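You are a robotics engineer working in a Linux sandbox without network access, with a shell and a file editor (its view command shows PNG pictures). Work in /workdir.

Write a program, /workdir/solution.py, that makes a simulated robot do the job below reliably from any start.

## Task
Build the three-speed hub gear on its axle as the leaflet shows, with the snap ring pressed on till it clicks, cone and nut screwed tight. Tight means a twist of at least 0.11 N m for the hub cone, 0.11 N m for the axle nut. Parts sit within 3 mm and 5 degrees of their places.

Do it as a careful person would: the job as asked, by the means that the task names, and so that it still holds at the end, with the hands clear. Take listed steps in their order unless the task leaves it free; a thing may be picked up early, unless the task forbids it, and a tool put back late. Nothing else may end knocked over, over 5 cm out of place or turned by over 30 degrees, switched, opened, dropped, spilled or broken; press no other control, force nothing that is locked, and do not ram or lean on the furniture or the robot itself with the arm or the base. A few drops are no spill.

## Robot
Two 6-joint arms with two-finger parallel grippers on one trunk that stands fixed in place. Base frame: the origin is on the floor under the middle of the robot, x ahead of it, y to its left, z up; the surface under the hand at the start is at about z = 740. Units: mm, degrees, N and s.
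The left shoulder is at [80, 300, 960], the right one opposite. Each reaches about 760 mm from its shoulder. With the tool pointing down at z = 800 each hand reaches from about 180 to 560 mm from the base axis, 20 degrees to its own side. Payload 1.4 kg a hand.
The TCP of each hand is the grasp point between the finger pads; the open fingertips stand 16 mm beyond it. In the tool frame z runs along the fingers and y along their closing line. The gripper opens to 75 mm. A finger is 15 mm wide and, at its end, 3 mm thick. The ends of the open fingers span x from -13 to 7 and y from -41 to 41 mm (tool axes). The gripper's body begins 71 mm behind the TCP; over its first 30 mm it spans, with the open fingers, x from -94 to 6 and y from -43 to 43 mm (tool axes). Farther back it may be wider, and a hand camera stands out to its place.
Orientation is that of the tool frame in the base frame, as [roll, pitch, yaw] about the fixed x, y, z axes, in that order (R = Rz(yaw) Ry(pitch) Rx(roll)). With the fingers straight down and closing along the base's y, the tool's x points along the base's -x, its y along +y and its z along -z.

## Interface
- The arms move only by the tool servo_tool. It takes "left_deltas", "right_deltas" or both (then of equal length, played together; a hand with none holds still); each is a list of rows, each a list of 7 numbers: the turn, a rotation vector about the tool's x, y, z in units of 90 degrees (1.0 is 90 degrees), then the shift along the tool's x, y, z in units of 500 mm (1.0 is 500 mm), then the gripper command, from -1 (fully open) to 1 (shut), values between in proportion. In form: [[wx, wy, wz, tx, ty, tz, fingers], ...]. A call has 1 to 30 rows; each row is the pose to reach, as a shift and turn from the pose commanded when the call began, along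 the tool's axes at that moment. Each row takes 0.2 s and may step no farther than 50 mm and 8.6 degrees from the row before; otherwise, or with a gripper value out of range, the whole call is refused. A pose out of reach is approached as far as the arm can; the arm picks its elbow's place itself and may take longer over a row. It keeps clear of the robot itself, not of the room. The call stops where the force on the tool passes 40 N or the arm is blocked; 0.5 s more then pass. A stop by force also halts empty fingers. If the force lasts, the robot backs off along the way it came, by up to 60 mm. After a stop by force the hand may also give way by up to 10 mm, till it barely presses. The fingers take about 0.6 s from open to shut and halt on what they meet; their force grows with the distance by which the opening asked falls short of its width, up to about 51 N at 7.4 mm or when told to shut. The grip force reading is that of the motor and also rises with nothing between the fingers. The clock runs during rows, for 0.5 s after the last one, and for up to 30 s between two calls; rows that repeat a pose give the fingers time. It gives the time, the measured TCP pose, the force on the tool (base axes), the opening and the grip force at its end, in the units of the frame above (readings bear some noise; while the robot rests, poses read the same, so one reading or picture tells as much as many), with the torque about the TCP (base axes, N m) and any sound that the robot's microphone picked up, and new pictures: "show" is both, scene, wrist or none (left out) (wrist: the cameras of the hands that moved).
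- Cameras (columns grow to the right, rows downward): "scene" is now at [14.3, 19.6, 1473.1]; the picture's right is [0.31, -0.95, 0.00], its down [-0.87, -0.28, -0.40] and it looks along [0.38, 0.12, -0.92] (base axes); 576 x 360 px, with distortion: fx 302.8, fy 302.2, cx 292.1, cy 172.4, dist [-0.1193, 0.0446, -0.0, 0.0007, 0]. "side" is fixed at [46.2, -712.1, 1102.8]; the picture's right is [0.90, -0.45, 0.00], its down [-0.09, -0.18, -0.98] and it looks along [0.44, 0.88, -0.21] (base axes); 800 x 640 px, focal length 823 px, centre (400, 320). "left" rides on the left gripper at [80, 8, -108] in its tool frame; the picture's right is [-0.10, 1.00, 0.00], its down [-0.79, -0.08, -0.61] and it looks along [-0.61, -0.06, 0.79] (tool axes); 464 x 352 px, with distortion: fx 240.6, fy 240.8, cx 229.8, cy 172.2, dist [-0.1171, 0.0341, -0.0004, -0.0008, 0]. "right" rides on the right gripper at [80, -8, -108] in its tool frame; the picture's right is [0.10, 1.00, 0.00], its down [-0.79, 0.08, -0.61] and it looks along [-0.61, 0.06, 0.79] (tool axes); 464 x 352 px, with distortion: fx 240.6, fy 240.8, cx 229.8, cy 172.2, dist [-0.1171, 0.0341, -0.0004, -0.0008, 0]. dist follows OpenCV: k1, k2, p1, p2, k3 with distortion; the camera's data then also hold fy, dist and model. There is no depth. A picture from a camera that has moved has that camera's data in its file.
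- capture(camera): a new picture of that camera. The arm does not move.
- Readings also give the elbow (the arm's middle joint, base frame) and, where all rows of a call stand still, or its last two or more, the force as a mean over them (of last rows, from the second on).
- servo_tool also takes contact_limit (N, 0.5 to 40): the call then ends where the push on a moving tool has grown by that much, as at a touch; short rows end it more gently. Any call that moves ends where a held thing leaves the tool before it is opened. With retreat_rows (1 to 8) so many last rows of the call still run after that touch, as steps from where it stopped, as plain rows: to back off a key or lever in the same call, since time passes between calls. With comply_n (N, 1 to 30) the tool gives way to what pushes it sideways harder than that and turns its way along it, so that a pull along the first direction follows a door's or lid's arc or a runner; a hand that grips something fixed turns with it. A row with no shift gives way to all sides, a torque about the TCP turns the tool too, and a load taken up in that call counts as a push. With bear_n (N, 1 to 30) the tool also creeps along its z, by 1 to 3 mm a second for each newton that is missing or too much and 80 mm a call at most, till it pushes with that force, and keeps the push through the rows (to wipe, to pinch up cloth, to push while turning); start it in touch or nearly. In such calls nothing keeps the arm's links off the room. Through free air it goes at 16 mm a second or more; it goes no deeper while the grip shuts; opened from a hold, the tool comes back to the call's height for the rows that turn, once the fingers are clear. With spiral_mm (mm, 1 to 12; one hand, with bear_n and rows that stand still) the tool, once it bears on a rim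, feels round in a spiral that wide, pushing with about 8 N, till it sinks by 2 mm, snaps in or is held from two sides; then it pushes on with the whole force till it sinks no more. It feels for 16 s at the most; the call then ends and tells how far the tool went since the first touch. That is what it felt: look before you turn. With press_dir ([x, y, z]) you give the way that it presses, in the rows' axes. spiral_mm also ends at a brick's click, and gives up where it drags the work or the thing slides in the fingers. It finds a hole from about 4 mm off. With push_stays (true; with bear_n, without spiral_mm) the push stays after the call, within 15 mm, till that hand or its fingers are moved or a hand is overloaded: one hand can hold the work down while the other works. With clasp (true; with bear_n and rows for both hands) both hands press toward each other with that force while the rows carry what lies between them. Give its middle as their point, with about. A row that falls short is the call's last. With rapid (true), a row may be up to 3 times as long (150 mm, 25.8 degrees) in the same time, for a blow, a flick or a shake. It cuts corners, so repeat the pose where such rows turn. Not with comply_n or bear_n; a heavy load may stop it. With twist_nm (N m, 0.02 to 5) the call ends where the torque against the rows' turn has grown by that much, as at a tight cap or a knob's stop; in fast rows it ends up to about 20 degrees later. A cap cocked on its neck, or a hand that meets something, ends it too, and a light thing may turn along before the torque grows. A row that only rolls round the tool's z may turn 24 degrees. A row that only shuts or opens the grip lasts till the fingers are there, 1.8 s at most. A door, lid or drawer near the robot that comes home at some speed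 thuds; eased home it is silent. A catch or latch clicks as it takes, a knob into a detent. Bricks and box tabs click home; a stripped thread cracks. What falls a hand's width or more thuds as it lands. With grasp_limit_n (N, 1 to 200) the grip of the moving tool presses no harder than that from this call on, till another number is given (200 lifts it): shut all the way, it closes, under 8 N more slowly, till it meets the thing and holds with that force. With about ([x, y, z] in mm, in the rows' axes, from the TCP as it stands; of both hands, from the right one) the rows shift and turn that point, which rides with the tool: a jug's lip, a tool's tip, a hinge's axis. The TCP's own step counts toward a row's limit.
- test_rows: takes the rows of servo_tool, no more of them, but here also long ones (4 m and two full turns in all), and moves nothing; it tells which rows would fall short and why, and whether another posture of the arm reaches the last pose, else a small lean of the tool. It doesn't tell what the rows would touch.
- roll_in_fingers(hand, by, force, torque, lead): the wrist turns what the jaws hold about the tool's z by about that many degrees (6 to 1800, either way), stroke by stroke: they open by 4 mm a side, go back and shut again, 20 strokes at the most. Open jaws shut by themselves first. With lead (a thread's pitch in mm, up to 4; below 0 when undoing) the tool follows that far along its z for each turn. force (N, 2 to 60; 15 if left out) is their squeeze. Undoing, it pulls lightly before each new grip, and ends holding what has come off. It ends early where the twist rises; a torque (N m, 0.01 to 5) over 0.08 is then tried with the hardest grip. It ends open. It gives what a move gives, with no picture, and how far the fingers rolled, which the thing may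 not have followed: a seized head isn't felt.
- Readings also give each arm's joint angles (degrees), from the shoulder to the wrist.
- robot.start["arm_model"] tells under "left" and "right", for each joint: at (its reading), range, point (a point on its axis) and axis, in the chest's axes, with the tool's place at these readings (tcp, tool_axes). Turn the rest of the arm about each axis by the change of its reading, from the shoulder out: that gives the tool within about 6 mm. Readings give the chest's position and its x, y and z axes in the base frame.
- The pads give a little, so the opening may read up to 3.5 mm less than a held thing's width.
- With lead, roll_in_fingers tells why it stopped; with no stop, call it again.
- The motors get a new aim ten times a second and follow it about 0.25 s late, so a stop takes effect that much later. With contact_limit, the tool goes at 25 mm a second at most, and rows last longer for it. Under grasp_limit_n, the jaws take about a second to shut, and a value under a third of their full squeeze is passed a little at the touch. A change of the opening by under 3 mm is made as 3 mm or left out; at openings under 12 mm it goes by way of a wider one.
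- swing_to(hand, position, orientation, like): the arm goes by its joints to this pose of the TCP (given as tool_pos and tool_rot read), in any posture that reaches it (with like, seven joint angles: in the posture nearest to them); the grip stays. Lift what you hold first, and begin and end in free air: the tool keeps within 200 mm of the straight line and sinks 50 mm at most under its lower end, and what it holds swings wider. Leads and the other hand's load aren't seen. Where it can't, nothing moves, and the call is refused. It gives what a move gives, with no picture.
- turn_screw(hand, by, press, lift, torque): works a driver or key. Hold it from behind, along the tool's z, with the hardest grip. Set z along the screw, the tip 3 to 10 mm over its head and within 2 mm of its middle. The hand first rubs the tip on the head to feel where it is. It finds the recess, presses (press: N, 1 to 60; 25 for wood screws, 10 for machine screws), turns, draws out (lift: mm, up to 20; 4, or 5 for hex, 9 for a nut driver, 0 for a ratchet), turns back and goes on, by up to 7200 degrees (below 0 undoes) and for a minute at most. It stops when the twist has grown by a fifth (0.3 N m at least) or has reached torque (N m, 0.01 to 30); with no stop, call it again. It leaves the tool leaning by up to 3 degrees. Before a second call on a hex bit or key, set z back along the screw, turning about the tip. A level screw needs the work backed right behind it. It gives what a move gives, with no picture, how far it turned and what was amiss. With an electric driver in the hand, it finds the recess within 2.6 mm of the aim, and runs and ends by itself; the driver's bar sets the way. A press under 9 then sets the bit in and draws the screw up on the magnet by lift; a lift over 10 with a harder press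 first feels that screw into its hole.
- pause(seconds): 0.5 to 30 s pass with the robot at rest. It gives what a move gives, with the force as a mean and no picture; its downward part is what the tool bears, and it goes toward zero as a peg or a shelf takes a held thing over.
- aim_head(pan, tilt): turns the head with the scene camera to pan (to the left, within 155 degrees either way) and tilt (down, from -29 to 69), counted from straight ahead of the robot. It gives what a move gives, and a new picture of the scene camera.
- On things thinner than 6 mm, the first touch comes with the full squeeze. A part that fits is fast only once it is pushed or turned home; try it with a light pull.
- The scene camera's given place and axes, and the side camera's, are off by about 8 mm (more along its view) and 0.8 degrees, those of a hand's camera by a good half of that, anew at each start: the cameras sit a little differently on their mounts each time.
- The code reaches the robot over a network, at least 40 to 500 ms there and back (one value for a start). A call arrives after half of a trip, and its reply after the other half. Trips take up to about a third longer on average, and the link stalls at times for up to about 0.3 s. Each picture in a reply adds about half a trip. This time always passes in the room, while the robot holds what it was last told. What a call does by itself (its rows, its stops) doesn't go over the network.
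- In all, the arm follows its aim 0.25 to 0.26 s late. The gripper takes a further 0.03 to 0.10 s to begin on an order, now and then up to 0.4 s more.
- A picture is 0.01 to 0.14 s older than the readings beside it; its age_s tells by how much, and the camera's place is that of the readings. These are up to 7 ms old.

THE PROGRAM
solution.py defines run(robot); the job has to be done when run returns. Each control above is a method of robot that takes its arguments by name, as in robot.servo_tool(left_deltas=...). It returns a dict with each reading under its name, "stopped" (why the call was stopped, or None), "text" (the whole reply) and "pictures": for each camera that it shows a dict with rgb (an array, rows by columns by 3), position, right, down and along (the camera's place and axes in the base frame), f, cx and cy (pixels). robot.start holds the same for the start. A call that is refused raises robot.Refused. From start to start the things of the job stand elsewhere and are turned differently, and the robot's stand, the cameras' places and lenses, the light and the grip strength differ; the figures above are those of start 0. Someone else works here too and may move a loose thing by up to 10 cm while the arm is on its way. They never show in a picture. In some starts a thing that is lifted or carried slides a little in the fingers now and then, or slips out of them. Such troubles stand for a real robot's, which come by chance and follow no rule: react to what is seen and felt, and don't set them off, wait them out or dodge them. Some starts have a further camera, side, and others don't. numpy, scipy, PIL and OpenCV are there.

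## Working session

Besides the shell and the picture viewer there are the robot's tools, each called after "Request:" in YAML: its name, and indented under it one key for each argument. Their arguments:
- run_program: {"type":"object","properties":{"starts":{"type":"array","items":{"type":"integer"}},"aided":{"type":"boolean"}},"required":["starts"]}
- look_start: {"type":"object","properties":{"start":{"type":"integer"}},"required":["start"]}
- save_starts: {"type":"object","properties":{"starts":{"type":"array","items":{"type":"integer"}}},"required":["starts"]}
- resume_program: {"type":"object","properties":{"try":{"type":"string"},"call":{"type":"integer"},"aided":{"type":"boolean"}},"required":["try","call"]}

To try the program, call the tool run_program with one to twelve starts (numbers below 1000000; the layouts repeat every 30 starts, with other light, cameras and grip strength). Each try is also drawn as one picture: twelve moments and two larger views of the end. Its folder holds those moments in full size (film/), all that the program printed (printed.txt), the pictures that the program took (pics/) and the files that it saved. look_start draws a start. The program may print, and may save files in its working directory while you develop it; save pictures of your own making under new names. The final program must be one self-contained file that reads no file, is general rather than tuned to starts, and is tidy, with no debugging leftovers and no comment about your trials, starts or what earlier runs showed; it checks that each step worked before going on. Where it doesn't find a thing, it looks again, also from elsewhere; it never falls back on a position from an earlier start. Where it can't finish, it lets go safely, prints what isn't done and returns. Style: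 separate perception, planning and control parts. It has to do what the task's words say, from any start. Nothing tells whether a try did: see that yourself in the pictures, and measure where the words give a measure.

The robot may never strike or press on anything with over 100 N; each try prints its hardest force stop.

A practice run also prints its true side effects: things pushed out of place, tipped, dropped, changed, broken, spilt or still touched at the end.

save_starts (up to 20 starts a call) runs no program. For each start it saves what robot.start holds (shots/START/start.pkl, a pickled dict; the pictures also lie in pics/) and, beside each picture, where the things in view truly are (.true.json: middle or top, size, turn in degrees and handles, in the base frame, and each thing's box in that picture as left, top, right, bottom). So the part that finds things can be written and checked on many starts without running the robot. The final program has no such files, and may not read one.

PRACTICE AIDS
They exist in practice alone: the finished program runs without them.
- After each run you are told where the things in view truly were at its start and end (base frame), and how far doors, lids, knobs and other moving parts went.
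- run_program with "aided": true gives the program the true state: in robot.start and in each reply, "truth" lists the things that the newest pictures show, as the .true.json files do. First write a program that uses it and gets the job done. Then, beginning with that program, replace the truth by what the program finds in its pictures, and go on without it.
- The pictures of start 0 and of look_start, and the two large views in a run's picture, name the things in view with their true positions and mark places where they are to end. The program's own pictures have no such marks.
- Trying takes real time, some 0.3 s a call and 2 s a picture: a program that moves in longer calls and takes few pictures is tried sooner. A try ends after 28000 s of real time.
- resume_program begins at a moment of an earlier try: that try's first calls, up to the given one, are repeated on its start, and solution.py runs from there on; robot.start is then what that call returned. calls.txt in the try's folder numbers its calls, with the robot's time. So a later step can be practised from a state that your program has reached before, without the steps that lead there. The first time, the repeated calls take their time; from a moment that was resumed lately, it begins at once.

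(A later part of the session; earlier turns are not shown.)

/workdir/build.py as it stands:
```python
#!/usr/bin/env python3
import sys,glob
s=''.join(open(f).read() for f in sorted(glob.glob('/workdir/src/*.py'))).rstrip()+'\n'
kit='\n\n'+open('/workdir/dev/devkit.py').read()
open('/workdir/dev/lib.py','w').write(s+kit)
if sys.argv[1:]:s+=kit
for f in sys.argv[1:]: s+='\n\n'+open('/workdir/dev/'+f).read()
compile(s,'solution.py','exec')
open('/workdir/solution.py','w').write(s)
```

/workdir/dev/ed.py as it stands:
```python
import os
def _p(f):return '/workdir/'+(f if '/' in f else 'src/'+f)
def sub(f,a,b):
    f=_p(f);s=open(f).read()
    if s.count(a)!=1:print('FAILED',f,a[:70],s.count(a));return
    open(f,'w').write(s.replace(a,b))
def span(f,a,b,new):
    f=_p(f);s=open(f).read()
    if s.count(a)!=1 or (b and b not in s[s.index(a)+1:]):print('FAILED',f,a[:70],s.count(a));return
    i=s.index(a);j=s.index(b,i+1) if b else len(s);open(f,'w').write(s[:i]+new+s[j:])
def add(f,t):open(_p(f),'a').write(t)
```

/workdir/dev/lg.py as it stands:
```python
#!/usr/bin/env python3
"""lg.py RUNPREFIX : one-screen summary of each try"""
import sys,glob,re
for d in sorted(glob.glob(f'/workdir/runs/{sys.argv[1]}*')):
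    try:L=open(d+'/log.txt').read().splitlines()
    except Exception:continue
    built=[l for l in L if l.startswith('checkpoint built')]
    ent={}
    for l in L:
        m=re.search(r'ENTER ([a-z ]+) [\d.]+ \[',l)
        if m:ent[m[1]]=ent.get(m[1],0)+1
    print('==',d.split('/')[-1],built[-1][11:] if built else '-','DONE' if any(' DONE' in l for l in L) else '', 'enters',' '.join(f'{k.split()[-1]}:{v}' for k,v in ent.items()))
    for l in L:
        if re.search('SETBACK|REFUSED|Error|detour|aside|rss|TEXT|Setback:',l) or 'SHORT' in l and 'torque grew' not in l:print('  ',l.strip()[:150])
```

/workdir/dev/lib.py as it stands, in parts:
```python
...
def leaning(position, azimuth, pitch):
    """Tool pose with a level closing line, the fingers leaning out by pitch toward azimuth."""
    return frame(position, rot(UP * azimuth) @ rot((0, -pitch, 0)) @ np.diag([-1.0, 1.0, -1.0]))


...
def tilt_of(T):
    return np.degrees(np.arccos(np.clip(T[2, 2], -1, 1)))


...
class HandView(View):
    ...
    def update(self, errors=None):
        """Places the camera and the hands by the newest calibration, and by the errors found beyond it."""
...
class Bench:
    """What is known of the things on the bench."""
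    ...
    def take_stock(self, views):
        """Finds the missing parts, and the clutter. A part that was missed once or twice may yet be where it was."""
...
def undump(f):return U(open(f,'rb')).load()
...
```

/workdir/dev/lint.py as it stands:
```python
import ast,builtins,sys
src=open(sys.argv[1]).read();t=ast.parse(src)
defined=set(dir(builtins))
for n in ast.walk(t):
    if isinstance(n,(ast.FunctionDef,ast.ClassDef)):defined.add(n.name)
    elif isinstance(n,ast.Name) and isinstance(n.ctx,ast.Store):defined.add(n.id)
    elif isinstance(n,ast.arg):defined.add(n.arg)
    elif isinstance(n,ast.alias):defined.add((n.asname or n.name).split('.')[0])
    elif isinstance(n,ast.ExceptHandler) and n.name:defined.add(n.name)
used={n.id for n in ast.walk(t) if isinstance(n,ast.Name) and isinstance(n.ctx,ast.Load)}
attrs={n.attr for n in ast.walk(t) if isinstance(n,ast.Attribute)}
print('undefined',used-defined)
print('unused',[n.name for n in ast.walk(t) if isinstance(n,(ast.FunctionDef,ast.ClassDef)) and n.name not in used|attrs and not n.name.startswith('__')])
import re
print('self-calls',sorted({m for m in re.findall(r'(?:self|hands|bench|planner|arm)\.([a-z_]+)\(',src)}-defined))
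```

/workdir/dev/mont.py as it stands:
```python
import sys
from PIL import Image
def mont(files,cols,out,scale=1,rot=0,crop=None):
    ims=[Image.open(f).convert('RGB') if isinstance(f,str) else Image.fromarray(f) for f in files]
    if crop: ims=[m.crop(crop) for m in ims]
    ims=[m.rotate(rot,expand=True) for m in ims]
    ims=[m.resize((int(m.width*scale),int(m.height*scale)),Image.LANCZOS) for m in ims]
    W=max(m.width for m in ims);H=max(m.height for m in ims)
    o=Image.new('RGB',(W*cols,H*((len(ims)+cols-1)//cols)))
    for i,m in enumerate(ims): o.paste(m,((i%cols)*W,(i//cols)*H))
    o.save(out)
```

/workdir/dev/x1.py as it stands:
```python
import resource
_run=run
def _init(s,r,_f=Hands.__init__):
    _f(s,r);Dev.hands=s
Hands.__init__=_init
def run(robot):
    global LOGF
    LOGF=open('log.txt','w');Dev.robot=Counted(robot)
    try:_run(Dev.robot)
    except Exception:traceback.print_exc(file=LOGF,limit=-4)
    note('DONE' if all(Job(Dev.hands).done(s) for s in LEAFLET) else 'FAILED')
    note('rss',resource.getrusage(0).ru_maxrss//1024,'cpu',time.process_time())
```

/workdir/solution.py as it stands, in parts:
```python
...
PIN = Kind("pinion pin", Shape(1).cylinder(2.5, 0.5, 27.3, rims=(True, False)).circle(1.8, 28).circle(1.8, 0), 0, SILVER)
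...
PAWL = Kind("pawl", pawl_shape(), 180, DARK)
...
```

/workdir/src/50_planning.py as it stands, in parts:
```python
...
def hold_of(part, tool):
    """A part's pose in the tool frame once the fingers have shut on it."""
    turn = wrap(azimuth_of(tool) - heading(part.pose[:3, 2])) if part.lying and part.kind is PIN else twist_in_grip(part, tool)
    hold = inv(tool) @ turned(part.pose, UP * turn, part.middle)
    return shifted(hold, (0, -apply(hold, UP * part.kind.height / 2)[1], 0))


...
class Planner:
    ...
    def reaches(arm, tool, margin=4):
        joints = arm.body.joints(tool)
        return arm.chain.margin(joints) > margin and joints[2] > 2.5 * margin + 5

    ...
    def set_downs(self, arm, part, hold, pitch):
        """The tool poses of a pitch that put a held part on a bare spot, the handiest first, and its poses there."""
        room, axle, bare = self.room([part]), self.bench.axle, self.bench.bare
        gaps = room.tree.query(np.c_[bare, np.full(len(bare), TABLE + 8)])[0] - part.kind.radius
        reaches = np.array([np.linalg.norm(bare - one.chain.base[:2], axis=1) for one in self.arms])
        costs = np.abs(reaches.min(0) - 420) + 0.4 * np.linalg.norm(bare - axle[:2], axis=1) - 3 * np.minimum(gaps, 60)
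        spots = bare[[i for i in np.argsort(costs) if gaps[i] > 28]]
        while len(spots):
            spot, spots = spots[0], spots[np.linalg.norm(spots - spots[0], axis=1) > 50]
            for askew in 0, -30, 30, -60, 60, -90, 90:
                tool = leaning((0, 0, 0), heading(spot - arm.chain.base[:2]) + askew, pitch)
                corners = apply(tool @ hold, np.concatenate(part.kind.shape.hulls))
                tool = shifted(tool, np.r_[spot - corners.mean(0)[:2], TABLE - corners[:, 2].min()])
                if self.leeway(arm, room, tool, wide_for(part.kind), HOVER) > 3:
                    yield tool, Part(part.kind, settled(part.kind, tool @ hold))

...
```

```bash
cd /workdir/dev; sed -e 's/o.append(f.d:{nm(part)}.);move(b,part,w);continue/o.append(f"d:{nm(part)}");print(nm(part),part.lying,part.middle.round(),round(heading(part.pose[:3,2])),round(yaw_of(part.pose)),w.arm.side,round(pitch_of(w.pick)),round(azimuth_of(w.pick)),"->",round(pitch_of(w.place)),round(azimuth_of(w.place)));move(b,part,w);continue/' t21.py > /tmp/t21b.py; PYTHONPATH=.:$PYTHONPATH OMP_NUM_THREADS=1 python /tmp/t21b.py 0 26 7
```

```text
pinion False [455. 141. 745.] 0 22 left 48 -84 -> 48 -11
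pawl False [251. -50. 747.] 0 -121 left 20 -121 -> 20 -41
pawl True [488.  14. 742.] 155 -115 left 10 -100 -> 10 -3
pawl True [480. 276. 742.] -93 -3 left 20 -3 -> 20 -3
pawl True [480. 276. 742.] -93 -3 left 20 -3 -> 20 -3
0 [458.  80.] ['pinion:61'] ['d:pinion', 'd:pawl', 'd:pawl', 'd:pawl', 'd:pawl', 'FAIL:pawl[480. 276.]'] 21
pawl True [396.  52. 742.] 46 136 left -34 46 -> 47 -36
26 [ 458. -121.] ['pawl:46'] ['e:pawl', 'd:pawl'] 8
spring True [ 590. -122.  747.] -80 10 right 30 72 -> 30 46
spring True [368.  24. 747.] -134 -44 left -34 -134 -> 47 -3
7 [509. 130.] ['pinion:70'] ['d:spring', 'd:spring'] 8
```

```bash
cd /workdir/dev; cat > /tmp/e.py <<'E'
from ed import *
sub('50_planning.py','''        costs = np.abs(reaches.min(0) - 420) +''','''        handy = 310 if tilt_of(leaning((0, 0, 0), 0, pitch) @ hold) > 45 else 420
        costs = np.abs(reaches.min(0) - handy) +''')
E
PYTHONPATH=. python /tmp/e.py; cd ..; ./build.py x1.py; cd dev;PYTHONPATH=.:$PYTHONPATH OMP_NUM_THREADS=1 python /tmp/t21b.py 0 26 7
```

```text
pinion False [455. 141. 745.] 0 22 left 48 -84 -> 48 -11
pawl False [251. -50. 747.] 0 -121 left 20 -121 -> 20 -41
pawl True [488.  14. 742.] 155 -115 left 10 -100 -> 10 -26
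pawl True [340. 164. 742.] -116 -26 left -34 -116 -> 47 -11
0 [458.  80.] ['pinion:61'] ['d:pinion', 'd:pawl', 'd:pawl', 'd:pawl'] 18
pawl True [ 368. -256.  742.] -82 8 right -34 -97 -> 47 46
26 [ 458. -121.] ['pawl:46'] ['e:pawl', 'd:pawl'] 8
spring True [ 590. -122.  747.] -80 10 right 30 72 -> 30 59
spring True [340. 164. 747.] -121 -31 left -34 59 -> 47 34
spring True [340. 164. 747.] -146 -56 left -34 34 -> 47 34
spring True [340. 164. 747.] -146 -56 left -34 34 -> 47 34
7 [509. 130.] ['pinion:70'] ['d:spring', 'd:spring', 'd:spring', 'd:spring', 'FAIL:spring[340. 164.]'] 7
```

```bash
cd /workdir/dev; cat > /tmp/e.py <<'E'
from ed import *
sub('50_planning.py','''if part.lying and part.kind is PIN else twist_in_grip''','''if part.lying and part.kind is not PAWL else twist_in_grip''')
E
PYTHONPATH=. python /tmp/e.py; cd ..; ./build.py x1.py; cd dev;PYTHONPATH=.:$PYTHONPATH OMP_NUM_THREADS=1 python /tmp/t21b.py 7; OMP_NUM_THREADS=1 python t24.py ../runs/060_start32 | tail -3; python lint.py ../solution.py
```

```text
spring True [ 590. -122.  747.] -80 10 right 30 72 -> 30 59
spring True [340. 164. 747.] 59 149 left -34 59 -> 47 -3
7 [509. 130.] ['pinion:70'] ['d:spring', 'd:spring'] 9
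undefined set()
unused ['persistent_id', 'reducer_override', 'persistent_load']
self-calls []
Traceback (most recent call last):
  File "/workdir/dev/t24.py", line 12, in <module>
    off=np.median([min((p.middle-t['centre'] for p in C if p.kind.name==t['name']),key=norm,default=np.zeros(3)) for t in T],0)
                   ~~~^^^^^^^^^^^^^^^^^^^^^^^^^^^^^^^^^^^^^^^^^^^^^^^^^^^^^^^^^^^^^^^^^^^^^^^^^^^^^^^^^^^^^^^^^^
  File "/workdir/dev/t24.py", line 12, in <genexpr>
    off=np.median([min((p.middle-t['centre'] for p in C if p.kind.name==t['name']),key=norm,default=np.zeros(3)) for t in T],0)
                                                           ^^^^^^
AttributeError: 'tuple' object has no attribute 'kind'
```

```bash
cd /workdir/dev; cat t24.py; cat > /tmp/t.py <<'E'
from dv import *
views,close,cal=undump('../runs/060_start32/survey.pkl')
import lib;lib.note=lambda *a:None
b=Bench(cal);b.take_stock([v.update() for v in views+close]);print(len(b.loose),len(b.clutter),b.missing)
b.loose[0].doubted=True;b.take_stock(views);print(len(b.loose),len(b.clutter),b.missing)
E
PYTHONPATH=.:$PYTHONPATH OMP_NUM_THREADS=1 python /tmp/t.py | tail -3; sed -i 's/C=choose_parts(\(.*\))$/C=[p for s,p in choose_parts(\1)]/' t24.py
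```

```text
# stock-taking on saved surveys: t24.py RUNDIR...
from dv import *
import lib
for d in sys.argv[1:]:
    n=int(d.split('start')[1]);f=f'/tmp/s{n}.pkl'
    if not os.path.exists(f):
        views,close,cal=undump(f'../runs/{d}/survey.pkl');refine(cal,close);dump((views,close,cal),f)
    views,close,cal=undump(f);b=Bench(cal);V=[v.update() for v in views+close];t=time.time()
    G=find_parts(V,b.missing,b.fixture,b.tray,[p.body for p in b.on_tray]);lib.note=lambda *a:0
    C=choose_parts(G,b.missing);S={id(p):s for s,p in G}
    T=[t for t in truth(n%30) if t['name'] in {k.name for k in b.missing}]
    off=np.median([min((p.middle-t['centre'] for p in C if p.kind.name==t['name']),key=norm,default=np.zeros(3)) for t in T],0)
    bad=[t['name'] for t in T if not any(p.kind.name==t['name'] and norm(p.middle-off-t['centre'])<22 and p.lying==(t['tilt']>45) for p in C)]
    rest=[(s,p) for s,p in G if all(norm((p.middle-q.middle)[:2])>0.7*(p.kind.radius+q.kind.radius) for q in C)]
    print(n,len(C),'BAD' if bad else '',bad,'low',[f'{p.kind.name.split()[-1]}:{S[id(p)]:.2f}' for p in C[-3:]],'false',[f'{p.kind.name.split()[-1]}:{s:.2f}' for s,p in sorted(rest,key=lambda g:-g[0])[:2]],round(time.time()-t),flush=True)
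13 22690 Counter()
13 34508 Counter()
```

Request:
run_program:
  starts: [116,90,97,98,115,118,69,131]

```text
start 116: the program ran to its end; ended at 2438 s after 2063 calls; force stops 0; side effects: none; picture: runs/061_start116/film.png
truly, at the start (base frame, mm): planet cage middle [299.0, -166.0, 749.0], turned -143.0 degrees; pinion pin middle [493.0, -200.0, 764.0], turned -105.0 degrees; planet pinion middle [325.0, 40.0, 745.0], turned -127.0 degrees; pinion pin middle [483.0, -239.0, 764.0], turned -105.0 degrees; planet pinion middle [580.0, 58.0, 745.0], turned 49.0 degrees; pinion pin middle [472.0, -277.0, 764.0], turned -105.0 degrees; planet pinion middle [477.0, 236.0, 745.0], turned -98.0 degrees; cage plate middle [545.0, -230.0, 762.0], turned -65.0 degrees; sliding clutch middle [330.0, 99.0, 749.0], turned -148.0 degrees; gear ring middle [564.0, -20.0, 760.0], turned -90.0 degrees; clutch spring middle [537.0, -498.0, 749.0], turned -68.0 degrees; pawl middle [490.0, -482.0, 747.0], turned 67.0 degrees; pawl middle [498.0, -144.0, 742.0], turned -94.0 degrees; ball ring middle [558.0, 175.0, 750.0], turned -103.0 degrees; sprocket driver middle [380.0, -44.0, 754.0], turned -59.0 degrees; sprocket middle [541.0, -316.0, 762.0], turned -95.0 degrees
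truly, at the end (base frame, mm): planet cage middle [458.0, -120.0, 791.0], turned -179.0 degrees; pinion pin middle [445.0, -112.0, 804.0], turned -135.0 degrees; planet pinion middle [459.0, -136.0, 805.0], turned 17.0 degrees; pinion pin middle [459.0, -136.0, 804.0], turned -19.0 degrees; planet pinion middle [473.0, -111.0, 805.0], turned -84.0 degrees; pinion pin middle [473.0, -112.0, 804.0], turned 104.0 degrees; planet pinion middle [445.0, -112.0, 805.0], turned -134.0 degrees; cage plate middle [432.0, 75.0, 742.0], turned -31.0 degrees; sliding clutch middle [330.0, 99.0, 749.0], turned -148.0 degrees; gear ring middle [564.0, -20.0, 760.0], turned -90.0 degrees; clutch spring middle [537.0, -498.0, 749.0], turned -68.0 degrees; pawl middle [490.0, -482.0, 747.0], turned 67.0 degrees; pawl middle [498.0, -144.0, 742.0], turned -94.0 degrees; ball ring middle [558.0, 175.0, 750.0], turned -103.0 degrees; sprocket driver middle [380.0, -44.0, 754.0], turned -59.0 degrees; sprocket middle [541.0, -316.0, 762.0], turned -95.0 degrees
Stopped: the cage plate could not be fitted.
Not fitted: cage plate, sliding clutch, gear ring, clutch spring, pawl, ball ring, sprocket driver, sprocket, snap ring, ball race, hub cone, axle nut.

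start 90: the program ran to its end; ended at 2736 s after 1653 calls; force stops 0; side effects: none; picture: runs/061_start90/film.png
truly, at the start (base frame, mm): planet cage middle [369.0, 134.0, 749.0], turned -79.0 degrees; pinion pin middle [384.0, -37.0, 764.0], turned -88.0 degrees; planet pinion middle [455.0, 141.0, 745.0], turned 22.0 degrees; pinion pin middle [385.0, -77.0, 764.0], turned -88.0 degrees; planet pinion middle [498.0, 298.0, 745.0], turned 144.0 degrees; pinion pin middle [387.0, -117.0, 764.0], turned -88.0 degrees; planet pinion middle [307.0, 232.0, 745.0], turned 96.0 degrees; cage plate middle [441.0, -50.0, 762.0], turned -48.0 degrees; sliding clutch middle [444.0, 341.0, 749.0], turned 67.0 degrees; gear ring middle [308.0, 426.0, 760.0], turned -89.0 degrees; clutch spring middle [626.0, -198.0, 749.0], turned -124.0 degrees; pawl middle [251.0, -50.0, 747.0], turned -121.0 degrees; pawl middle [488.0, 14.0, 742.0], turned 155.0 degrees; ball ring middle [590.0, 136.0, 750.0], turned -142.0 degrees; sprocket driver middle [613.0, 18.0, 754.0], turned 65.0 degrees; sprocket middle [464.0, -134.0, 762.0], turned -78.0 degrees
truly, at the end (base frame, mm): planet cage middle [458.0, 80.0, 791.0], turned 164.0 degrees; pinion pin middle [447.0, 92.0, 804.0], turned -175.0 degrees; planet pinion middle [454.0, 65.0, 805.0], turned -156.0 degrees; pinion pin middle [473.0, 85.0, 804.0], turned 71.0 degrees; planet pinion middle [447.0, 91.0, 805.0], turned 104.0 degrees; pinion pin middle [453.0, 65.0, 804.0], turned 63.0 degrees; planet pinion middle [473.0, 85.0, 805.0], turned -126.0 degrees; cage plate middle [458.0, 80.0, 812.0], turned -74.0 degrees; sliding clutch middle [458.0, 80.0, 824.0], turned 39.0 degrees;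 gear ring middle [458.0, 81.0, 808.0], turned -134.0 degrees; pawl middle [471.0, 68.0, 829.0], turned 43.0 degrees; ball ring middle [459.0, 81.0, 832.0], turned -159.0 degrees; sprocket driver middle [459.0, 80.0, 846.0], turned 69.0 degrees; sprocket middle [458.0, 80.0, 849.0], turned -49.0 degrees; hub ball race middle [459.0, 80.0, 859.0], turned -58.0 degrees; snap ring middle [459.0, 80.0, 854.0], turned -58.0 degrees
The hub gear is built.

start 97: the program ran to its end; ended at 3114 s after 1930 calls; force stops 1, the hardest at 47 N; side effects: none; picture: runs/061_start97/film.png
truly, at the start (base frame, mm): planet cage middle [419.0, 467.0, 749.0], turned 4.0 degrees; pinion pin middle [408.0, -53.0, 764.0], turned -79.0 degrees; planet pinion middle [459.0, 178.0, 745.0], turned 7.0 degrees; pinion pin middle [415.0, -92.0, 764.0], turned -79.0 degrees; planet pinion middle [495.0, 415.0, 745.0], turned 170.0 degrees; pinion pin middle [423.0, -132.0, 764.0], turned -79.0 degrees; planet pinion middle [409.0, 254.0, 745.0], turned -51.0 degrees; cage plate middle [467.0, -57.0, 762.0], turned -39.0 degrees; sliding clutch middle [577.0, 180.0, 749.0], turned 129.0 degrees; gear ring middle [616.0, 107.0, 760.0], turned -147.0 degrees; clutch spring middle [590.0, -122.0, 747.0], turned -80.0 degrees; pawl middle [502.0, 207.0, 747.0], turned -110.0 degrees; pawl middle [527.0, 50.0, 747.0], turned -2.0 degrees; ball ring middle [383.0, 331.0, 750.0], turned -65.0 degrees; sprocket driver middle [437.0, 89.0, 754.0], turned -156.0 degrees; sprocket middle [502.0, -136.0, 762.0], turned -69.0 degrees
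truly, at the end (base frame, mm): planet cage middle [508.0, 130.0, 791.0], turned -50.0 degrees; pinion pin middle [493.0, 135.0, 804.0], turned -57.0 degrees; planet pinion middle [519.0, 140.0, 805.0], turned -124.0 degrees; pinion pin middle [520.0, 140.0, 804.0], turned -166.0 degrees; planet pinion middle [493.0, 134.0, 805.0], turned 133.0 degrees; pinion pin middle [511.0, 114.0, 804.0], turned 70.0 degrees; planet pinion middle [511.0, 114.0, 805.0], turned 69.0 degrees; cage plate middle [508.0, 130.0, 812.0], turned -43.0 degrees; sliding clutch middle [508.0, 130.0, 824.0], turned 123.0 degrees; gear ring middle [507.0, 130.0, 808.0], turned 86.0 degrees; clutch spring middle [508.0, 130.0, 843.0], turned 129.0 degrees; pawl middle [524.0, 129.0, 829.0], turned 89.0 degrees; pawl middle [489.0, 132.0, 829.0], turned 88.0 degrees; ball ring middle [507.0, 130.0, 832.0], turned -97.0 degrees; sprocket driver middle [508.0, 130.0, 846.0], turned -178.0 degrees; sprocket middle [508.0, 130.0, 849.0], turned -57.0 degrees
The hub gear is built.

start 98: the program ran to its end; ended at 2117 s after 1261 calls; force stops 0; side effects: none; picture: runs/061_start98/film.png
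truly, at the start (base frame, mm): planet cage middle [535.0, -372.0, 749.0], turned -19.0 degrees; pinion pin middle [350.0, -369.0, 764.0], turned -126.0 degrees; planet pinion middle [732.0, -333.0, 745.0], turned -147.0 degrees; pinion pin middle [326.0, -401.0, 764.0], turned -126.0 degrees; planet pinion middle [592.0, -65.0, 745.0], turned 75.0 degrees; pinion pin middle [303.0, -434.0, 764.0], turned -126.0 degrees; planet pinion middle [515.0, -284.0, 745.0], turned 19.0 degrees; cage plate middle [387.0, -415.0, 762.0], turned -86.0 degrees; sliding clutch middle [453.0, -54.0, 749.0], turned -139.0 degrees; gear ring middle [265.0, -308.0, 760.0], turned 153.0 degrees; clutch spring middle [365.0, -262.0, 749.0], turned -97.0 degrees; pawl middle [139.0, -460.0, 747.0], turned 128.0 degrees; pawl middle [197.0, -424.0, 747.0], turned -7.0 degrees; ball ring middle [540.0, -129.0, 750.0], turned 180.0 degrees; sprocket driver middle [661.0, -116.0, 754.0], turned -35.0 degrees; sprocket middle [353.0, -495.0, 762.0], turned -116.0 degrees
truly, at the end (base frame, mm): planet cage middle [451.0, -338.0, 791.0], turned -50.0 degrees; pinion pin middle [437.0, -332.0, 804.0], turned -123.0 degrees; planet pinion middle [437.0, -332.0, 805.0], turned -177.0 degrees; pinion pin middle [454.0, -354.0, 804.0], turned 6.0 degrees; planet pinion middle [454.0, -354.0, 805.0], turned 150.0 degrees; pinion pin middle [464.0, -328.0, 804.0], turned 130.0 degrees; planet pinion middle [464.0, -328.0, 805.0], turned -78.0 degrees; cage plate middle [452.0, -338.0, 812.0], turned -53.0 degrees; sliding clutch middle [452.0, -338.0, 824.0], turned -169.0 degrees; gear ring middle [451.0, -337.0, 808.0], turned 91.0 degrees; clutch spring middle [451.0, -338.0, 843.0],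 turned -116.0 degrees; pawl middle [139.0, -460.0, 747.0], turned 128.0 degrees; pawl middle [197.0, -424.0, 747.0], turned -7.0 degrees; ball ring middle [540.0, -129.0, 750.0], turned 180.0 degrees; sprocket driver middle [661.0, -116.0, 754.0], turned -35.0 degrees; sprocket middle [354.0, -495.0, 762.0], turned -116.0 degrees
Stopped: the pawl could not be fitted.
Not fitted: pawl, ball ring, sprocket driver, sprocket, snap ring, ball race, hub cone, axle nut.

start 115: the program ran to its end; ended at 2873 s after 1682 calls; force stops 0; side effects: none; picture: runs/061_start115/film.png
truly, at the start (base frame, mm): planet cage middle [545.0, 80.0, 749.0], turned 6.0 degrees; pinion pin middle [382.0, -75.0, 764.0], turned -87.0 degrees; planet pinion middle [524.0, 440.0, 745.0], turned -131.0 degrees; pinion pin middle [384.0, -115.0, 764.0], turned -87.0 degrees; planet pinion middle [351.0, 200.0, 745.0], turned 101.0 degrees; pinion pin middle [386.0, -155.0, 764.0], turned -87.0 degrees; planet pinion middle [387.0, 105.0, 745.0], turned 44.0 degrees; cage plate middle [440.0, -88.0, 762.0], turned -47.0 degrees; sliding clutch middle [292.0, 342.0, 749.0], turned 85.0 degrees; gear ring middle [383.0, 290.0, 760.0], turned 135.0 degrees; clutch spring middle [445.0, 306.0, 749.0], turned 0.0 degrees; pawl middle [522.0, -110.0, 757.0], turned -165.0 degrees; pawl middle [583.0, -80.0, 747.0], turned -100.0 degrees; ball ring middle [500.0, 345.0, 750.0], turned 90.0 degrees; sprocket driver middle [618.0, 283.0, 754.0], turned 88.0 degrees; sprocket middle [463.0, -171.0, 762.0], turned -77.0 degrees
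truly, at the end (base frame, mm): planet cage middle [458.0, 80.0, 791.0], turned 56.0 degrees; pinion pin middle [445.0, 88.0, 804.0], turned -72.0 degrees; planet pinion middle [444.0, 88.0, 805.0], turned -177.0 degrees; pinion pin middle [457.0, 64.0, 804.0], turned 40.0 degrees; planet pinion middle [473.0, 86.0, 805.0], turned -115.0 degrees; pinion pin middle [472.0, 86.0, 804.0], turned 61.0 degrees; planet pinion middle [457.0, 64.0, 805.0], turned 147.0 degrees; cage plate middle [458.0, 80.0, 812.0], turned -66.0 degrees; sliding clutch middle [458.0, 80.0, 824.0], turned 2.0 degrees; gear ring middle [459.0, 80.0, 808.0], turned -137.0 degrees; clutch spring middle [458.0, 80.0, 843.0], turned -28.0 degrees; pawl middle [447.0, 92.0, 829.0], turned -137.0 degrees; pawl middle [470.0, 67.0, 829.0], turned 42.0 degrees; ball ring middle [458.0, 80.0, 832.0], turned 50.0 degrees; sprocket driver middle [459.0, 80.0, 846.0], turned 59.0 degrees; sprocket middle [459.0, 80.0, 849.0], turned -61.0 degrees
The hub gear is built.

start 118: the program ran to its end; ended at 2724 s after 2044 calls; force stops 0; side effects: none; picture: runs/061_start118/film.png
truly, at the start (base frame, mm): planet cage middle [285.0, 137.0, 749.0], turned -175.0 degrees; pinion pin middle [375.0, -71.0, 764.0], turned -85.0 degrees; planet pinion middle [340.0, 2.0, 745.0], turned -174.0 degrees; pinion pin middle [379.0, -111.0, 764.0], turned -85.0 degrees; planet pinion middle [327.0, -151.0, 745.0], turned -9.0 degrees; pinion pin middle [382.0, -151.0, 764.0], turned -85.0 degrees; planet pinion middle [257.0, 77.0, 745.0], turned 99.0 degrees; cage plate middle [433.0, -81.0, 762.0], turned -45.0 degrees; sliding clutch middle [495.0, 149.0, 749.0], turned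 -54.0 degrees; gear ring middle [463.0, 326.0, 760.0], turned -141.0 degrees; clutch spring middle [413.0, 1.0, 758.0], turned 116.0 degrees; pawl middle [374.0, -323.0, 747.0], turned -89.0 degrees; pawl middle [214.0, -344.0, 747.0], turned -77.0 degrees; ball ring middle [315.0, 243.0, 750.0], turned 118.0 degrees; sprocket driver middle [487.0, 43.0, 754.0], turned -60.0 degrees; sprocket middle [461.0, -163.0, 762.0], turned -75.0 degrees
truly, at the end (base frame, mm): planet cage middle [408.0, 30.0, 791.0], turned 160.0 degrees; pinion pin middle [403.0, 14.0, 804.0], turned -47.0 degrees; planet pinion middle [399.0, 41.0, 805.0], turned -171.0 degrees; pinion pin middle [398.0, 42.0, 804.0], turned -162.0 degrees; planet pinion middle [403.0, 14.0, 805.0], turned 140.0 degrees; pinion pin middle [424.0, 32.0, 804.0], turned 80.0 degrees; planet pinion middle [425.0, 32.0, 805.0], turned -143.0 degrees; cage plate middle [283.0, -1.0, 742.0], turned -128.0 degrees; sliding clutch middle [495.0, 149.0, 749.0], turned -54.0 degrees; gear ring middle [463.0, 326.0, 760.0], turned -141.0 degrees; clutch spring middle [421.0, 143.0, 749.0], turned 141.0 degrees; pawl middle [374.0, -323.0, 747.0], turned -89.0 degrees; pawl middle [214.0, -344.0, 747.0], turned -77.0 degrees; ball ring middle [315.0, 243.0, 750.0], turned 118.0 degrees; sprocket driver middle [487.0, 43.0, 754.0], turned -60.0 degrees; sprocket middle [461.0, -163.0, 762.0], turned -75.0 degrees
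Stopped: the cage plate could not be fitted.
Not fitted: cage plate, sliding clutch, gear ring, clutch spring, pawl, ball ring, sprocket driver, sprocket, snap ring, ball race, hub cone, axle nut.

start 69: the program ran to its end; ended at 1880 s after 1148 calls; force stops 0; side effects: none; picture: runs/061_start69/film.png
truly, at the start (base frame, mm): planet cage middle [385.0, -179.0, 749.0], turned 127.0 degrees; pinion pin middle [472.0, -92.0, 764.0], turned -90.0 degrees; planet pinion middle [392.0, 206.0, 745.0], turned 75.0 degrees; pinion pin middle [472.0, -132.0, 764.0], turned -90.0 degrees; planet pinion middle [333.0, 52.0, 745.0], turned -1.0 degrees; pinion pin middle [472.0, -172.0, 764.0], turned -90.0 degrees; planet pinion middle [531.0, 345.0, 745.0], turned -159.0 degrees; cage plate middle [529.0, -107.0, 762.0], turned -50.0 degrees; sliding clutch middle [469.0, 402.0, 749.0], turned -37.0 degrees; gear ring middle [649.0, -12.0, 760.0], turned -164.0 degrees; clutch spring middle [582.0, 3.0, 749.0], turned 51.0 degrees; pawl middle [684.0, -83.0, 747.0], turned 164.0 degrees; pawl middle [647.0, -190.0, 747.0], turned 127.0 degrees; ball ring middle [566.0, 203.0, 750.0], turned 53.0 degrees; sprocket driver middle [395.0, 123.0, 754.0], turned -156.0 degrees; sprocket middle [549.0, -191.0, 762.0], turned -80.0 degrees
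truly, at the end (base frame, mm): planet cage middle [508.0, 30.0, 791.0], turned 161.0 degrees; pinion pin middle [503.0, 15.0, 804.0], turned -46.0 degrees; planet pinion middle [503.0, 15.0, 805.0], turned 99.0 degrees; pinion pin middle [497.0, 42.0, 804.0], turned -157.0 degrees; planet pinion middle [523.0, 33.0, 805.0], turned 129.0 degrees; pinion pin middle [523.0, 33.0, 804.0], turned 81.0 degrees; planet pinion middle [497.0, 41.0, 805.0], turned 154.0 degrees; cage plate middle [508.0, 30.0, 812.0], turned -77.0 degrees; sliding clutch middle [508.0, 30.0, 824.0], turned -78.0 degrees; gear ring middle [507.0, 30.0, 808.0], turned 138.0 degrees; clutch spring middle [508.0, 30.0, 843.0], turned 15.0 degrees; pawl middle [684.0, -83.0, 747.0], turned 164.0 degrees; pawl middle [496.0, 18.0, 829.0], turned 137.0 degrees; ball ring middle [566.0, 203.0, 750.0], turned 53.0 degrees; sprocket driver middle [395.0, 123.0, 754.0], turned -156.0 degrees; sprocket middle [549.0, -191.0, 762.0], turned -80.0 degrees
Stopped: the pawl could not be fitted.
Not fitted: pawl, ball ring, sprocket driver, sprocket, snap ring, ball race, hub cone, axle nut.

start 131: the program ran to its end; ended at 2762 s after 1728 calls; force stops 0; side effects: none; picture: runs/061_start131/film.png
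truly, at the start (base frame, mm): planet cage middle [381.0, 212.0, 749.0], turned -99.0 degrees; pinion pin middle [441.0, -41.0, 764.0], turned -96.0 degrees; planet pinion middle [585.0, 177.0, 745.0], turned -171.0 degrees; pinion pin middle [436.0, -81.0, 764.0], turned -96.0 degrees; planet pinion middle [407.0, 36.0, 745.0], turned -166.0 degrees; pinion pin middle [432.0, -121.0, 764.0], turned -96.0 degrees; planet pinion middle [355.0, 326.0, 745.0], turned 130.0 degrees; cage plate middle [496.0, -63.0, 762.0], turned -56.0 degrees; sliding clutch middle [272.0, 200.0, 749.0], turned -167.0 degrees; gear ring middle [385.0, 119.0, 760.0], turned 149.0 degrees; clutch spring middle [283.0, 36.0, 749.0], turned 129.0 degrees; pawl middle [564.0, 136.0, 747.0], turned -5.0 degrees; pawl middle [333.0, 26.0, 747.0], turned -101.0 degrees; ball ring middle [538.0, 68.0, 750.0], turned -89.0 degrees; sprocket driver middle [561.0, 428.0, 754.0], turned -127.0 degrees; sprocket middle [506.0, -149.0, 762.0], turned -86.0 degrees
truly, at the end (base frame, mm): planet cage middle [458.0, 80.0, 791.0], turned 58.0 degrees; pinion pin middle [472.0, 86.0, 804.0], turned 79.0 degrees; planet pinion middle [457.0, 64.0, 805.0], turned -68.0 degrees; pinion pin middle [445.0, 89.0, 804.0], turned -158.0 degrees; planet pinion middle [472.0, 86.0, 805.0], turned -4.0 degrees; pinion pin middle [457.0, 64.0, 804.0], turned 48.0 degrees; planet pinion middle [445.0, 88.0, 805.0], turned 89.0 degrees; cage plate middle [458.0, 79.0, 812.0], turned -68.0 degrees; sliding clutch middle [458.0, 80.0, 824.0], turned 170.0 degrees; gear ring middle [459.0, 80.0, 808.0], turned -135.0 degrees; clutch spring middle [458.0, 80.0, 843.0], turned 170.0 degrees; pawl middle [447.0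, 92.0, 829.0], turned 50.0 degrees; pawl middle [471.0, 68.0, 829.0], turned 44.0 degrees; ball ring middle [458.0, 80.0, 832.0], turned -50.0 degrees; sprocket driver middle [458.0, 79.0, 846.0], turned -168.0 degrees; sprocket middle [457.0, 80.0, 849.0], turned -48.0 degrees
The hub gear is built.
```

```bash
cd /workdir; python dev/lg.py 061 | cut -c1-140 | awk '{k=$0; sub(/^ *c[0-9]+ /,"",k); if(k==p){n++}else{if(n)print "      (x" n+1 ")"; print; n=0}; p=k}'
```

```text
== 061_start115 built20 call 1678 t 1749 DONE enters cage:2 pin:9 pinion:3 plate:2 clutch:1 ring:2 spring:1 pawl:2 ring:1 driver:2 sprocket:
   c881 detour pawl right 20.0 -0.5 [366.3  22.2 765.7] 0.0 28
   SHORT 1053 stopped stopped (left hand): the held thing left the tool; the commanded pose is now the measured one
   TEXT 1053 stopped (left hand): the held thing left the tool; the commanded pose is now the measured one
   c1053 SETBACK the left arm stopped: stopped (left hand): the held thing left the tool; the commanded pose is now the measured one
   TEXT 1329 heard: snap
   c1682 rss 518 cpu 169.4
== 061_start116 built7 call 559 t 566  enters cage:2 pin:3 pinion:3 plate:136
   c747 SETBACK the cage plate does not go in
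      (x2)
   c918 aside 34.9 [-0.6  0.  -0.8]
   c1121 SETBACK the cage plate does not go in
      (x2)
   c1295 aside 33.7 [-0.6  0.  -0.8]
   c1498 SETBACK the cage plate does not go in
      (x2)
   c1676 aside 33.0 [-0.5  0.  -0.8]
   c1874 SETBACK the cage plate does not go in
      (x2)
   c2045 aside 35.2 [-0.6 -0.  -0.8]
   c2063 rss 483 cpu 347.1
== 061_start118 built7 call 886 t 856  enters cage:4 pin:3 pinion:3 plate:121
   c142 detour clutch spring left 0.0 -43.4 [423.9 136.  764.2] 0.0 30
   c152 SETBACK the clutch spring is not where it was
   c235 detour clutch spring left 0.0 -43.4 [423.9 136.  764.2] 0.0 30
   c244 SETBACK the clutch spring is not where it was
   c327 detour clutch spring left 0.0 -43.3 [423.9 136.  764.2] 0.0 30
   c337 SETBACK the clutch spring is not where it was
   c420 detour clutch spring left 0.0 -31.3 [423.9 136.  764.2] 0.0 30
   c930 SETBACK the parts at the axle do not look as they should
   c1085 SETBACK the cage plate does not go in
   c1087 aside 26.7 [-0.4 -0.  -0.9]
   c1257 SETBACK the cage plate does not go in
      (x2)
   c1385 aside 33.3 [-0.5 -0.  -0.8]
   c1563 SETBACK the cage plate does not go in
      (x2)
   c1708 aside 36.6 [-0.6  0.  -0.8]
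   c1871 SETBACK the cage plate does not go in
      (x2)
   c2026 aside 34.1 [-0.6 -0.  -0.8]
   c2044 rss 512 cpu 309.2
== 061_start131 built20 call 1724 t 1724 DONE enters cage:2 pin:3 pinion:3 plate:4 clutch:1 ring:2 spring:1 pawl:3 ring:1 driver:2 sprocket:
   c150 detour ball ring left 20.0 -34.2 [477.5 248.3 765.7] 0.0 74
   c661 SETBACK the parts at the axle do not look as they should
   c980 SETBACK the pawl has shifted in the fingers
   c981 SETBACK the pawl is held so that it cannot be seated
   c982 aside 43.3 [-0.7 -0.  -0.7]
   c1071 SETBACK the ball ring is not where it was
   TEXT 1368 heard: snap
   c1728 rss 516 cpu 170.9
== 061_start69 built12 call 984 t 1053  enters cage:2 pin:5 pinion:3 plate:3 clutch:1 ring:2 spring:1 pawl:1
   c484 SETBACK the planet pinion is not where it was
   c984 SETBACK there is no way to take the pawl
      (x8)
   c1148 rss 529 cpu 119.9
== 061_start90 built20 call 1649 t 1664 DONE enters cage:2 pin:3 pinion:3 plate:2 clutch:1 ring:2 spring:1 pawl:2 ring:1 driver:2 sprocket:1
   c782 detour pawl right 20.0 72.8 [365.6  51.2 765.7] -30.2 28
   c801 SETBACK the fingers missed the pawl
   c803 detour pawl right 20.0 22.8 [365.6  51.2 765.7] -30.2 28
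   c896 detour pawl right 30.0 60.2 [337.5 159.9 757. ] 0.0 28
   c933 detour pawl left -34.0 -94.2 [439.6 195.4 756.7] 0.0 28
   TEXT 1262 heard: snap
   c1601 SETBACK the fingers missed the axle nut
   c1653 rss 521 cpu 174.8
== 061_start97 built20 call 1926 t 1845 DONE enters cage:3 pin:3 pinion:3 plate:2 clutch:1 ring:2 spring:1 pawl:4 ring:1 driver:2 sprocket:1
   c750 detour clutch spring right 30.0 2.5 [337.2 131.6 759. ] 0.0 30
   c785 detour clutch spring left -34.0 -91.1 [469.3 303.9 758.3] 0.0 30
   SHORT 944 stopped stopped in row 2 (right hand): the force on the tool passed its limit at 47 N (the readings are from after the stop); t
   c944 SETBACK the right arm stopped: stopped in row 2 (right hand): the force on the tool passed its limit at 47 N (the readings are from 
   c984 SETBACK the fingers missed the pawl
   c994 SETBACK the pawl is not where it was
   c1077 detour pawl right 30.0 47.9 [337.4 131.9 757. ] 0.0 22
   c1110 detour pawl left -34.0 71.4 [467.1 276.7 756.7] 0.0 28
   c1162 SETBACK the pawl is not where it was
   c1245 detour pawl left 20.0 3.3 [340.  138.5 757.4] -60.4 28
   c1278 detour pawl left -34.0 -59.1 [467.1 276.7 756.7] 0.0 28
   TEXT 1570 heard: snap
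   c1930 rss 510 cpu 175.0
== 061_start98 built11 call 1240 t 1360  enters cage:2 pin:3 pinion:3 plate:46 clutch:1 ring:2 spring:1
   c466 detour planet pinion right 48.0 2.5 [ 470.5 -202.3  756.7] 0.0 30.8
   c731 SETBACK the cage plate does not go in
      (x2)
   c867 aside 30.6 [-0.5  0.  -0.9]
   c952 SETBACK the parts at the axle do not look as they should
   c964 SETBACK the cage plate has shifted in the fingers
   c966 aside 21.5 [-0.4  0.  -0.9]
   c1240 detour pawl right -10.0 -49.1 [ 481.1 -200.3  765.6] -29.9 28
   SHORT 1250 right hand out of reach, approached as far as the arm can row 4 (row 4: the arm would meet the robot's body; short by 15.0 mm 
   TEXT 1250 right hand out of reach, approached as far as the arm can: row 4 (row 4: the arm would meet the robot's body; short by 15.0 mm 
   c1250 SETBACK the right arm stopped: out of reach
   SHORT 1251 right hand out of reach, approached as far as the arm can row 1 (row 1: the arm would meet the robot's body; short by 4.0 mm a
   TEXT 1251 right hand out of reach, approached as far as the arm can: row 1 (row 1: the arm would meet the robot's body; short by 4.0 mm a
   c1251 SETBACK the right arm stopped: out of reach
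   SHORT 1252 right hand out of reach, approached as far as the arm can row 1 (row 1: the arm would meet the robot's body; short by 5.0 mm a
   TEXT 1252 right hand out of reach, approached as far as the arm can: row 1 (row 1: the arm would meet the robot's body; short by 5.0 mm a
   c1252 SETBACK the right arm stopped: out of reach
   SHORT 1253 right hand out of reach, approached as far as the arm can row 1 (row 1: the arm would meet the robot's body; short by 4.0 mm a
   TEXT 1253 right hand out of reach, approached as far as the arm can: row 1 (row 1: the arm would meet the robot's body; short by 4.0 mm a
   c1253 SETBACK the right arm stopped: out of reach
   SHORT 1254 right hand out of reach, approached as far as the arm can row 1 (row 1: the arm would meet the robot's body; short by 5.0 mm a
   TEXT 1254 right hand out of reach, approached as far as the arm can: row 1 (row 1: the arm would meet the robot's body; short by 5.0 mm a
   c1254 SETBACK the right arm stopped: out of reach
   SHORT 1255 right hand out of reach, approached as far as the arm can row 1 (row 1: the arm would meet the robot's body; short by 4.0 mm a
   TEXT 1255 right hand out of reach, approached as far as the arm can: row 1 (row 1: the arm would meet the robot's body; short by 4.0 mm a
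   c1255 SETBACK the right arm stopped: out of reach
   SHORT 1256 right hand out of reach, approached as far as the arm can row 1 (row 1: the arm would meet the robot's body; short by 4.0 mm a
   TEXT 1256 right hand out of reach, approached as far as the arm can: row 1 (row 1: the arm would meet the robot's body; short by 4.0 mm a
   c1256 SETBACK the right arm stopped: out of reach
   SHORT 1257 right hand out of reach, approached as far as the arm can row 1 (row 1: the arm would meet the robot's body; short by 5.0 mm a
   TEXT 1257 right hand out of reach, approached as far as the arm can: row 1 (row 1: the arm would meet the robot's body; short by 5.0 mm a
   c1257 SETBACK the right arm stopped: out of reach
   SHORT 1258 right hand out of reach, approached as far as the arm can row 1 (row 1: the arm would meet the robot's body; short by 4.0 mm a
   TEXT 1258 right hand out of reach, approached as far as the arm can: row 1 (row 1: the arm would meet the robot's body; short by 4.0 mm a
   SHORT 1259 right hand out of reach, approached as far as the arm can row 1 (row 1: the arm would meet the robot's body; short by 4.0 mm a
   TEXT 1259 right hand out of reach, approached as far as the arm can: row 1 (row 1: the arm would meet the robot's body; short by 4.0 mm a
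   SHORT 1260 right hand out of reach, approached as far as the arm can row 1 (row 1: the arm would meet the robot's body; short by 5.0 mm a
   TEXT 1260 right hand out of reach, approached as far as the arm can: row 1 (row 1: the arm would meet the robot's body; short by 5.0 mm a
   SHORT 1261 right hand out of reach, approached as far as the arm can row 1 (row 1: the arm would meet the robot's body; short by 5.0 mm a
   TEXT 1261 right hand out of reach, approached as far as the arm can: row 1 (row 1: the arm would meet the robot's body; short by 5.0 mm a
   c1261 rss 394 cpu 140.3
```

```bash
cd /workdir; awk '/built7 /{f=1} f' runs/061_start116/log.txt | grep -v lined | cut -c1-190 | head -34; echo; awk '/built7 /{f=1} f' runs/061_start118/log.txt | grep -v lined | cut -c1-190 | head -28
```

```text
checkpoint built7 call 559 t 566
   c559 way cage plate right 36.0 3.3 -5.9
[52 c570] locate cage plate 0.89 [  86.8 -109.8   19.5] tilt [-0.2 -0.1] yaw 24.6 [0.89]
   c570 closing in [ 0.7 -1.1 45. ]
[53 c574] locate cage plate 0.9 [  86.2 -109.8   19.1] tilt [-0.3 -0.1] yaw 24.6 [0.9]
   c574 closing in [ 0.4 -1.  16.3]
[54 c577] locate cage plate 0.87 [  86.6 -109.6   19.4] tilt [-0.4  0.1] yaw 24.3 [0.87]
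   c577 closing in [-0.9 -0.8 -0.5]
   c578 gripped 42.5 44
[55 c590] gauge cage plate 0.81 [ -0.7  -0.1 158.3] tilt [0.4 0.6] yaw 32.2 | [0.69 0.65 0.81] 0.91 [ 3.5 -0.2 17.8] [  0.1   0.3  41.3 -88.8]
   c590 hold [ 3.5 -0.2 17.8] [ 4.5  0.  17.4]
checkpoint over8 call 590 t 592
   c592 ENTER cage plate 146.7 [-1.1 -0.6 -4.2] [-0.4, -0.5, 0.7]
[56 c595] gauge cage plate 0.82 [ -0.4  -0.1 142.6] tilt [ 0.2 -0.1] yaw 31.1 | [0.68 0.65 0.82] 0.86 [ 3.5 -0.1 17.6] [  0.2   0.4  41.3 -88.9]
[57 c599] gauge cage plate 0.85 [-0.4 -0.5 80.4] tilt [-1.  -0.3] yaw 30.6 | [0.64 0.65 0.85] 0.84 [ 3.4 -0.2 17.7] [  0.1   0.4  41.5 -88.5]
   c601 ENTER cage plate 77.6 [-0.   0.4 -1.5] [-4.2, -2.5, 8.2]
[58 c604] gauge cage plate 0.84 [ 0.5  0.3 76.8] tilt [0.1 0. ] yaw 32.0 | [0.63 0.63 0.84] 0.82 [ 3.4 -0.2 17.8] [  0.    0.3  41.6 -88. ]
[59 c608] gauge cage plate 0.86 [-0.6 -0.3 81.4] tilt [ 0.2 -0.1] yaw 32.3 | [0.62 0.66 0.86] 0.81 [ 3.4 -0.1 17.7] [  0.    0.3  41.5 -88.6]
   c610 ENTER cage plate 77.6 [-0.  -0.1 -1.9] [-2.1, -1.9, 7.1]
[60 c613] gauge cage plate 0.85 [ 0.5  0.3 76.8] tilt [-0.3  0.1] yaw 30.9 | [0.64 0.6  0.85] 0.84 [ 3.4 -0.2 17.8] [  0.    0.3  41.5 -88.8]
[61 c617] gauge cage plate 0.85 [-0.7 -0.1 81.8] tilt [0.2 0.1] yaw 31.6 | [0.65 0.65 0.85] 0.82 [ 3.4 -0.1 17.8] [ -0.    0.3  41.5 -89.1]
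   c621 ENTER cage plate 77.6 [-0.4  0.2 -2.2] [-1.8, -0.8, 8.7]
[62 c624] gauge cage plate 0.84 [ 0.5  0.4 76.6] tilt [-0.   0.2] yaw 30.1 | [0.63 0.63 0.84] 0.81 [ 3.4 -0.1 17.8] [ -0.    0.3  41.5 -88.9]
[63 c628] gauge cage plate 0.84 [-0.6  0.1 81.3] tilt [0.3 0.4] yaw 31.0 | [0.62 0.65 0.84] 0.81 [ 3.5 -0.1 17.7] [  0.    0.3  41.5 -89.3]
   c630 ENTER cage plate 77.6 [-0.4 -0.7 -2. ] [-2.8, -1.6, 8.5]
[64 c633] gauge cage plate 0.84 [ 0.5  0.3 76.8] tilt [-0.4  0.2] yaw 30.7 | [0.63 0.63 0.84] 0.83 [ 3.4 -0.1 17.8] [  0.1   0.4  41.5 -88.8]
[65 c637] gauge cage plate 0.84 [-0.5  0.4 82.7] tilt [-0.   0.3] yaw 34.3 | [0.63 0.68 0.84] 0.76 [ 3.5 -0.1 17.7] [  0.1   0.3  41.5 -89.3]
   c639 ENTER cage plate 77.6 [ 0.  -0.4 -1.5] [-2.6, -2.1, 6.7]
[66 c642] gauge cage plate 0.84 [ 0.6  0.5 76.9] tilt [-0.5  0. ] yaw 33.2 | [0.63 0.61 0.84] 0.78 [ 3.4 -0.1 17.9] [  0.    0.3  41.5 -88.9]
[67 c646] gauge cage plate 0.84 [-0.7 -0.  81.6] tilt [-0.  -0.4] yaw 27.9 | [0.62 0.66 0.84] 0.81 [ 3.5 -0.1 17.6] [  0.1   0.4  41.4 -89.7]
   c648 ENTER cage plate 77.6 [ 0.2 -0.5 -2. ] [-4.2, -2.8, 8.3]
[68 c651] gauge cage plate 0.83 [ 0.8  0.3 76.9] tilt [-0.3  0. ] yaw 27.1 | [0.63 0.64 0.83] 0.87 [ 3.5 -0.1 17.7] [  0.3   0.4  41.4 -89.8]
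[69 c655] gauge cage plate 0.83 [-0.5  0.3 81.8] tilt [0.1 0.1] yaw 30.3 | [0.63 0.66 0.83] 0.83 [ 3.4 -0.1 17.7] [  0.1   0.3  41.5 -89.6]
   c657 ENTER cage plate 77.6 [-0.1 -0.4 -2.4] [-2.8, -1.7, 8.8]

checkpoint built7 call 886 t 856
   c886 way cage plate left 36.0 34.7 -8.1
[61 c897] locate cage plate 0.85 [  21.3 -112.7   21. ] tilt [-0.2  0.3] yaw 43.8 [0.85]
   c897 closing in [ 0.5  1.7 41.2]
[62 c901] locate cage plate 0.87 [  22.1 -111.4   20. ] tilt [-0.3  0.2] yaw 44.0 [0.87]
   c901 closing in [ 0.1 -1.6 18.2]
[63 c904] locate cage plate 0.86 [  21.7 -111.9   20.4] tilt [-0.6  0.3] yaw 44.0 [0.86]
   c904 closing in [-0.2 -0.6  0.5]
   c905 gripped 42.5 44
[64 c916] gauge cage plate 0.76 [  1.   -0.3 156.7] tilt [ 0.2 -0.5] yaw 9.2 | [0.63 0.61 0.76] 0.9 [ 3.7 -0.2 18.1] [ 0.5 -0.5 40.7  9.3]
   c916 hold [ 3.7 -0.2 18.1] [ 4.5  0.  17.4]
checkpoint over8 call 916 t 881
   c918 ENTER cage plate 146.7 [-0.4 -0.8 -3.7] [0.0, -0.2, 0.8]
[65 c921] gauge cage plate 0.74 [  0.2  -0.5 143.1] tilt [-0.1  0.1] yaw 9.4 | [0.62 0.61 0.74] 0.9 [ 3.8 -0.1 17.9] [ 0.4 -0.4 40.8  9.2]
[66 c925] gauge cage plate 0.81 [-0.1 -0.4 82. ] tilt [0.  0.2] yaw 9.5 | [0.61 0.65 0.81] 0.73 [ 4.  -0.1 17.7] [ 0.3 -0.3 40.9  8.7]
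   c927 ENTER cage plate 77.6 [ 0.1 -0.4 -1.3] [-2.0, 2.5, 7.6]
[67 c930] gauge cage plate 0.22 [ 1.2 -1.7 75.5] tilt [ 32.1 -30.1] yaw 9.9 | [0.56 0.59 0.22] 0.73 [ 3.5 -0.5 19.6] [ 0.3 -0.3 40.9  8.7]
   c930 SETBACK the parts at the axle do not look as they should
checkpoint setback930 call 930 t 895
checkpoint recovered932 call 932 t 899
[68 c942] gauge cage plate 0.76 [ -0.5   1.5 156.1] tilt [ 0.  -0.1] yaw 8.4 | [0.64 0.62 0.76] 0.92 [ 3.9 -0.  17.8] [ 0.5 -0.4 40.8  9.4]
   c942 hold [ 3.9 -0.  17.8] [ 4.5  0.  17.4]
checkpoint over8 call 942 t 905
   c944 ENTER cage plate 146.7 [-1.6  0.1 -3.6] [1.3, -0.8, 1.5]
[69 c947] gauge cage plate 0.75 [ -0.5   0.3 142.8] tilt [-0.1 -0.1] yaw 9.6 | [0.63 0.61 0.75] 0.89 [ 3.8 -0.1 17.9] [ 0.4 -0.4 40.8  9.5]
[70 c951] gauge cage plate 0.83 [-0.6  0.4 82.4] tilt [-0.3  0.3] yaw 9.6 | [0.61 0.66 0.83] 0.72 [ 4.  -0.1 17.7] [ 0.3 -0.3 41.1  9.2]
   c953 ENTER cage plate 77.6 [-0.4  0.3 -1.4] [-2.5, 0.9, 7.6]
[71 c956] gauge cage plate 0.83 [ 0.6 -0.2 76.8] tilt [-0.2 -0. ] yaw 9.2 | [0.61 0.63 0.83] 0.77 [ 3.9 -0.1 17.8] [ 0.3 -0.4 41.2  9.6]
```

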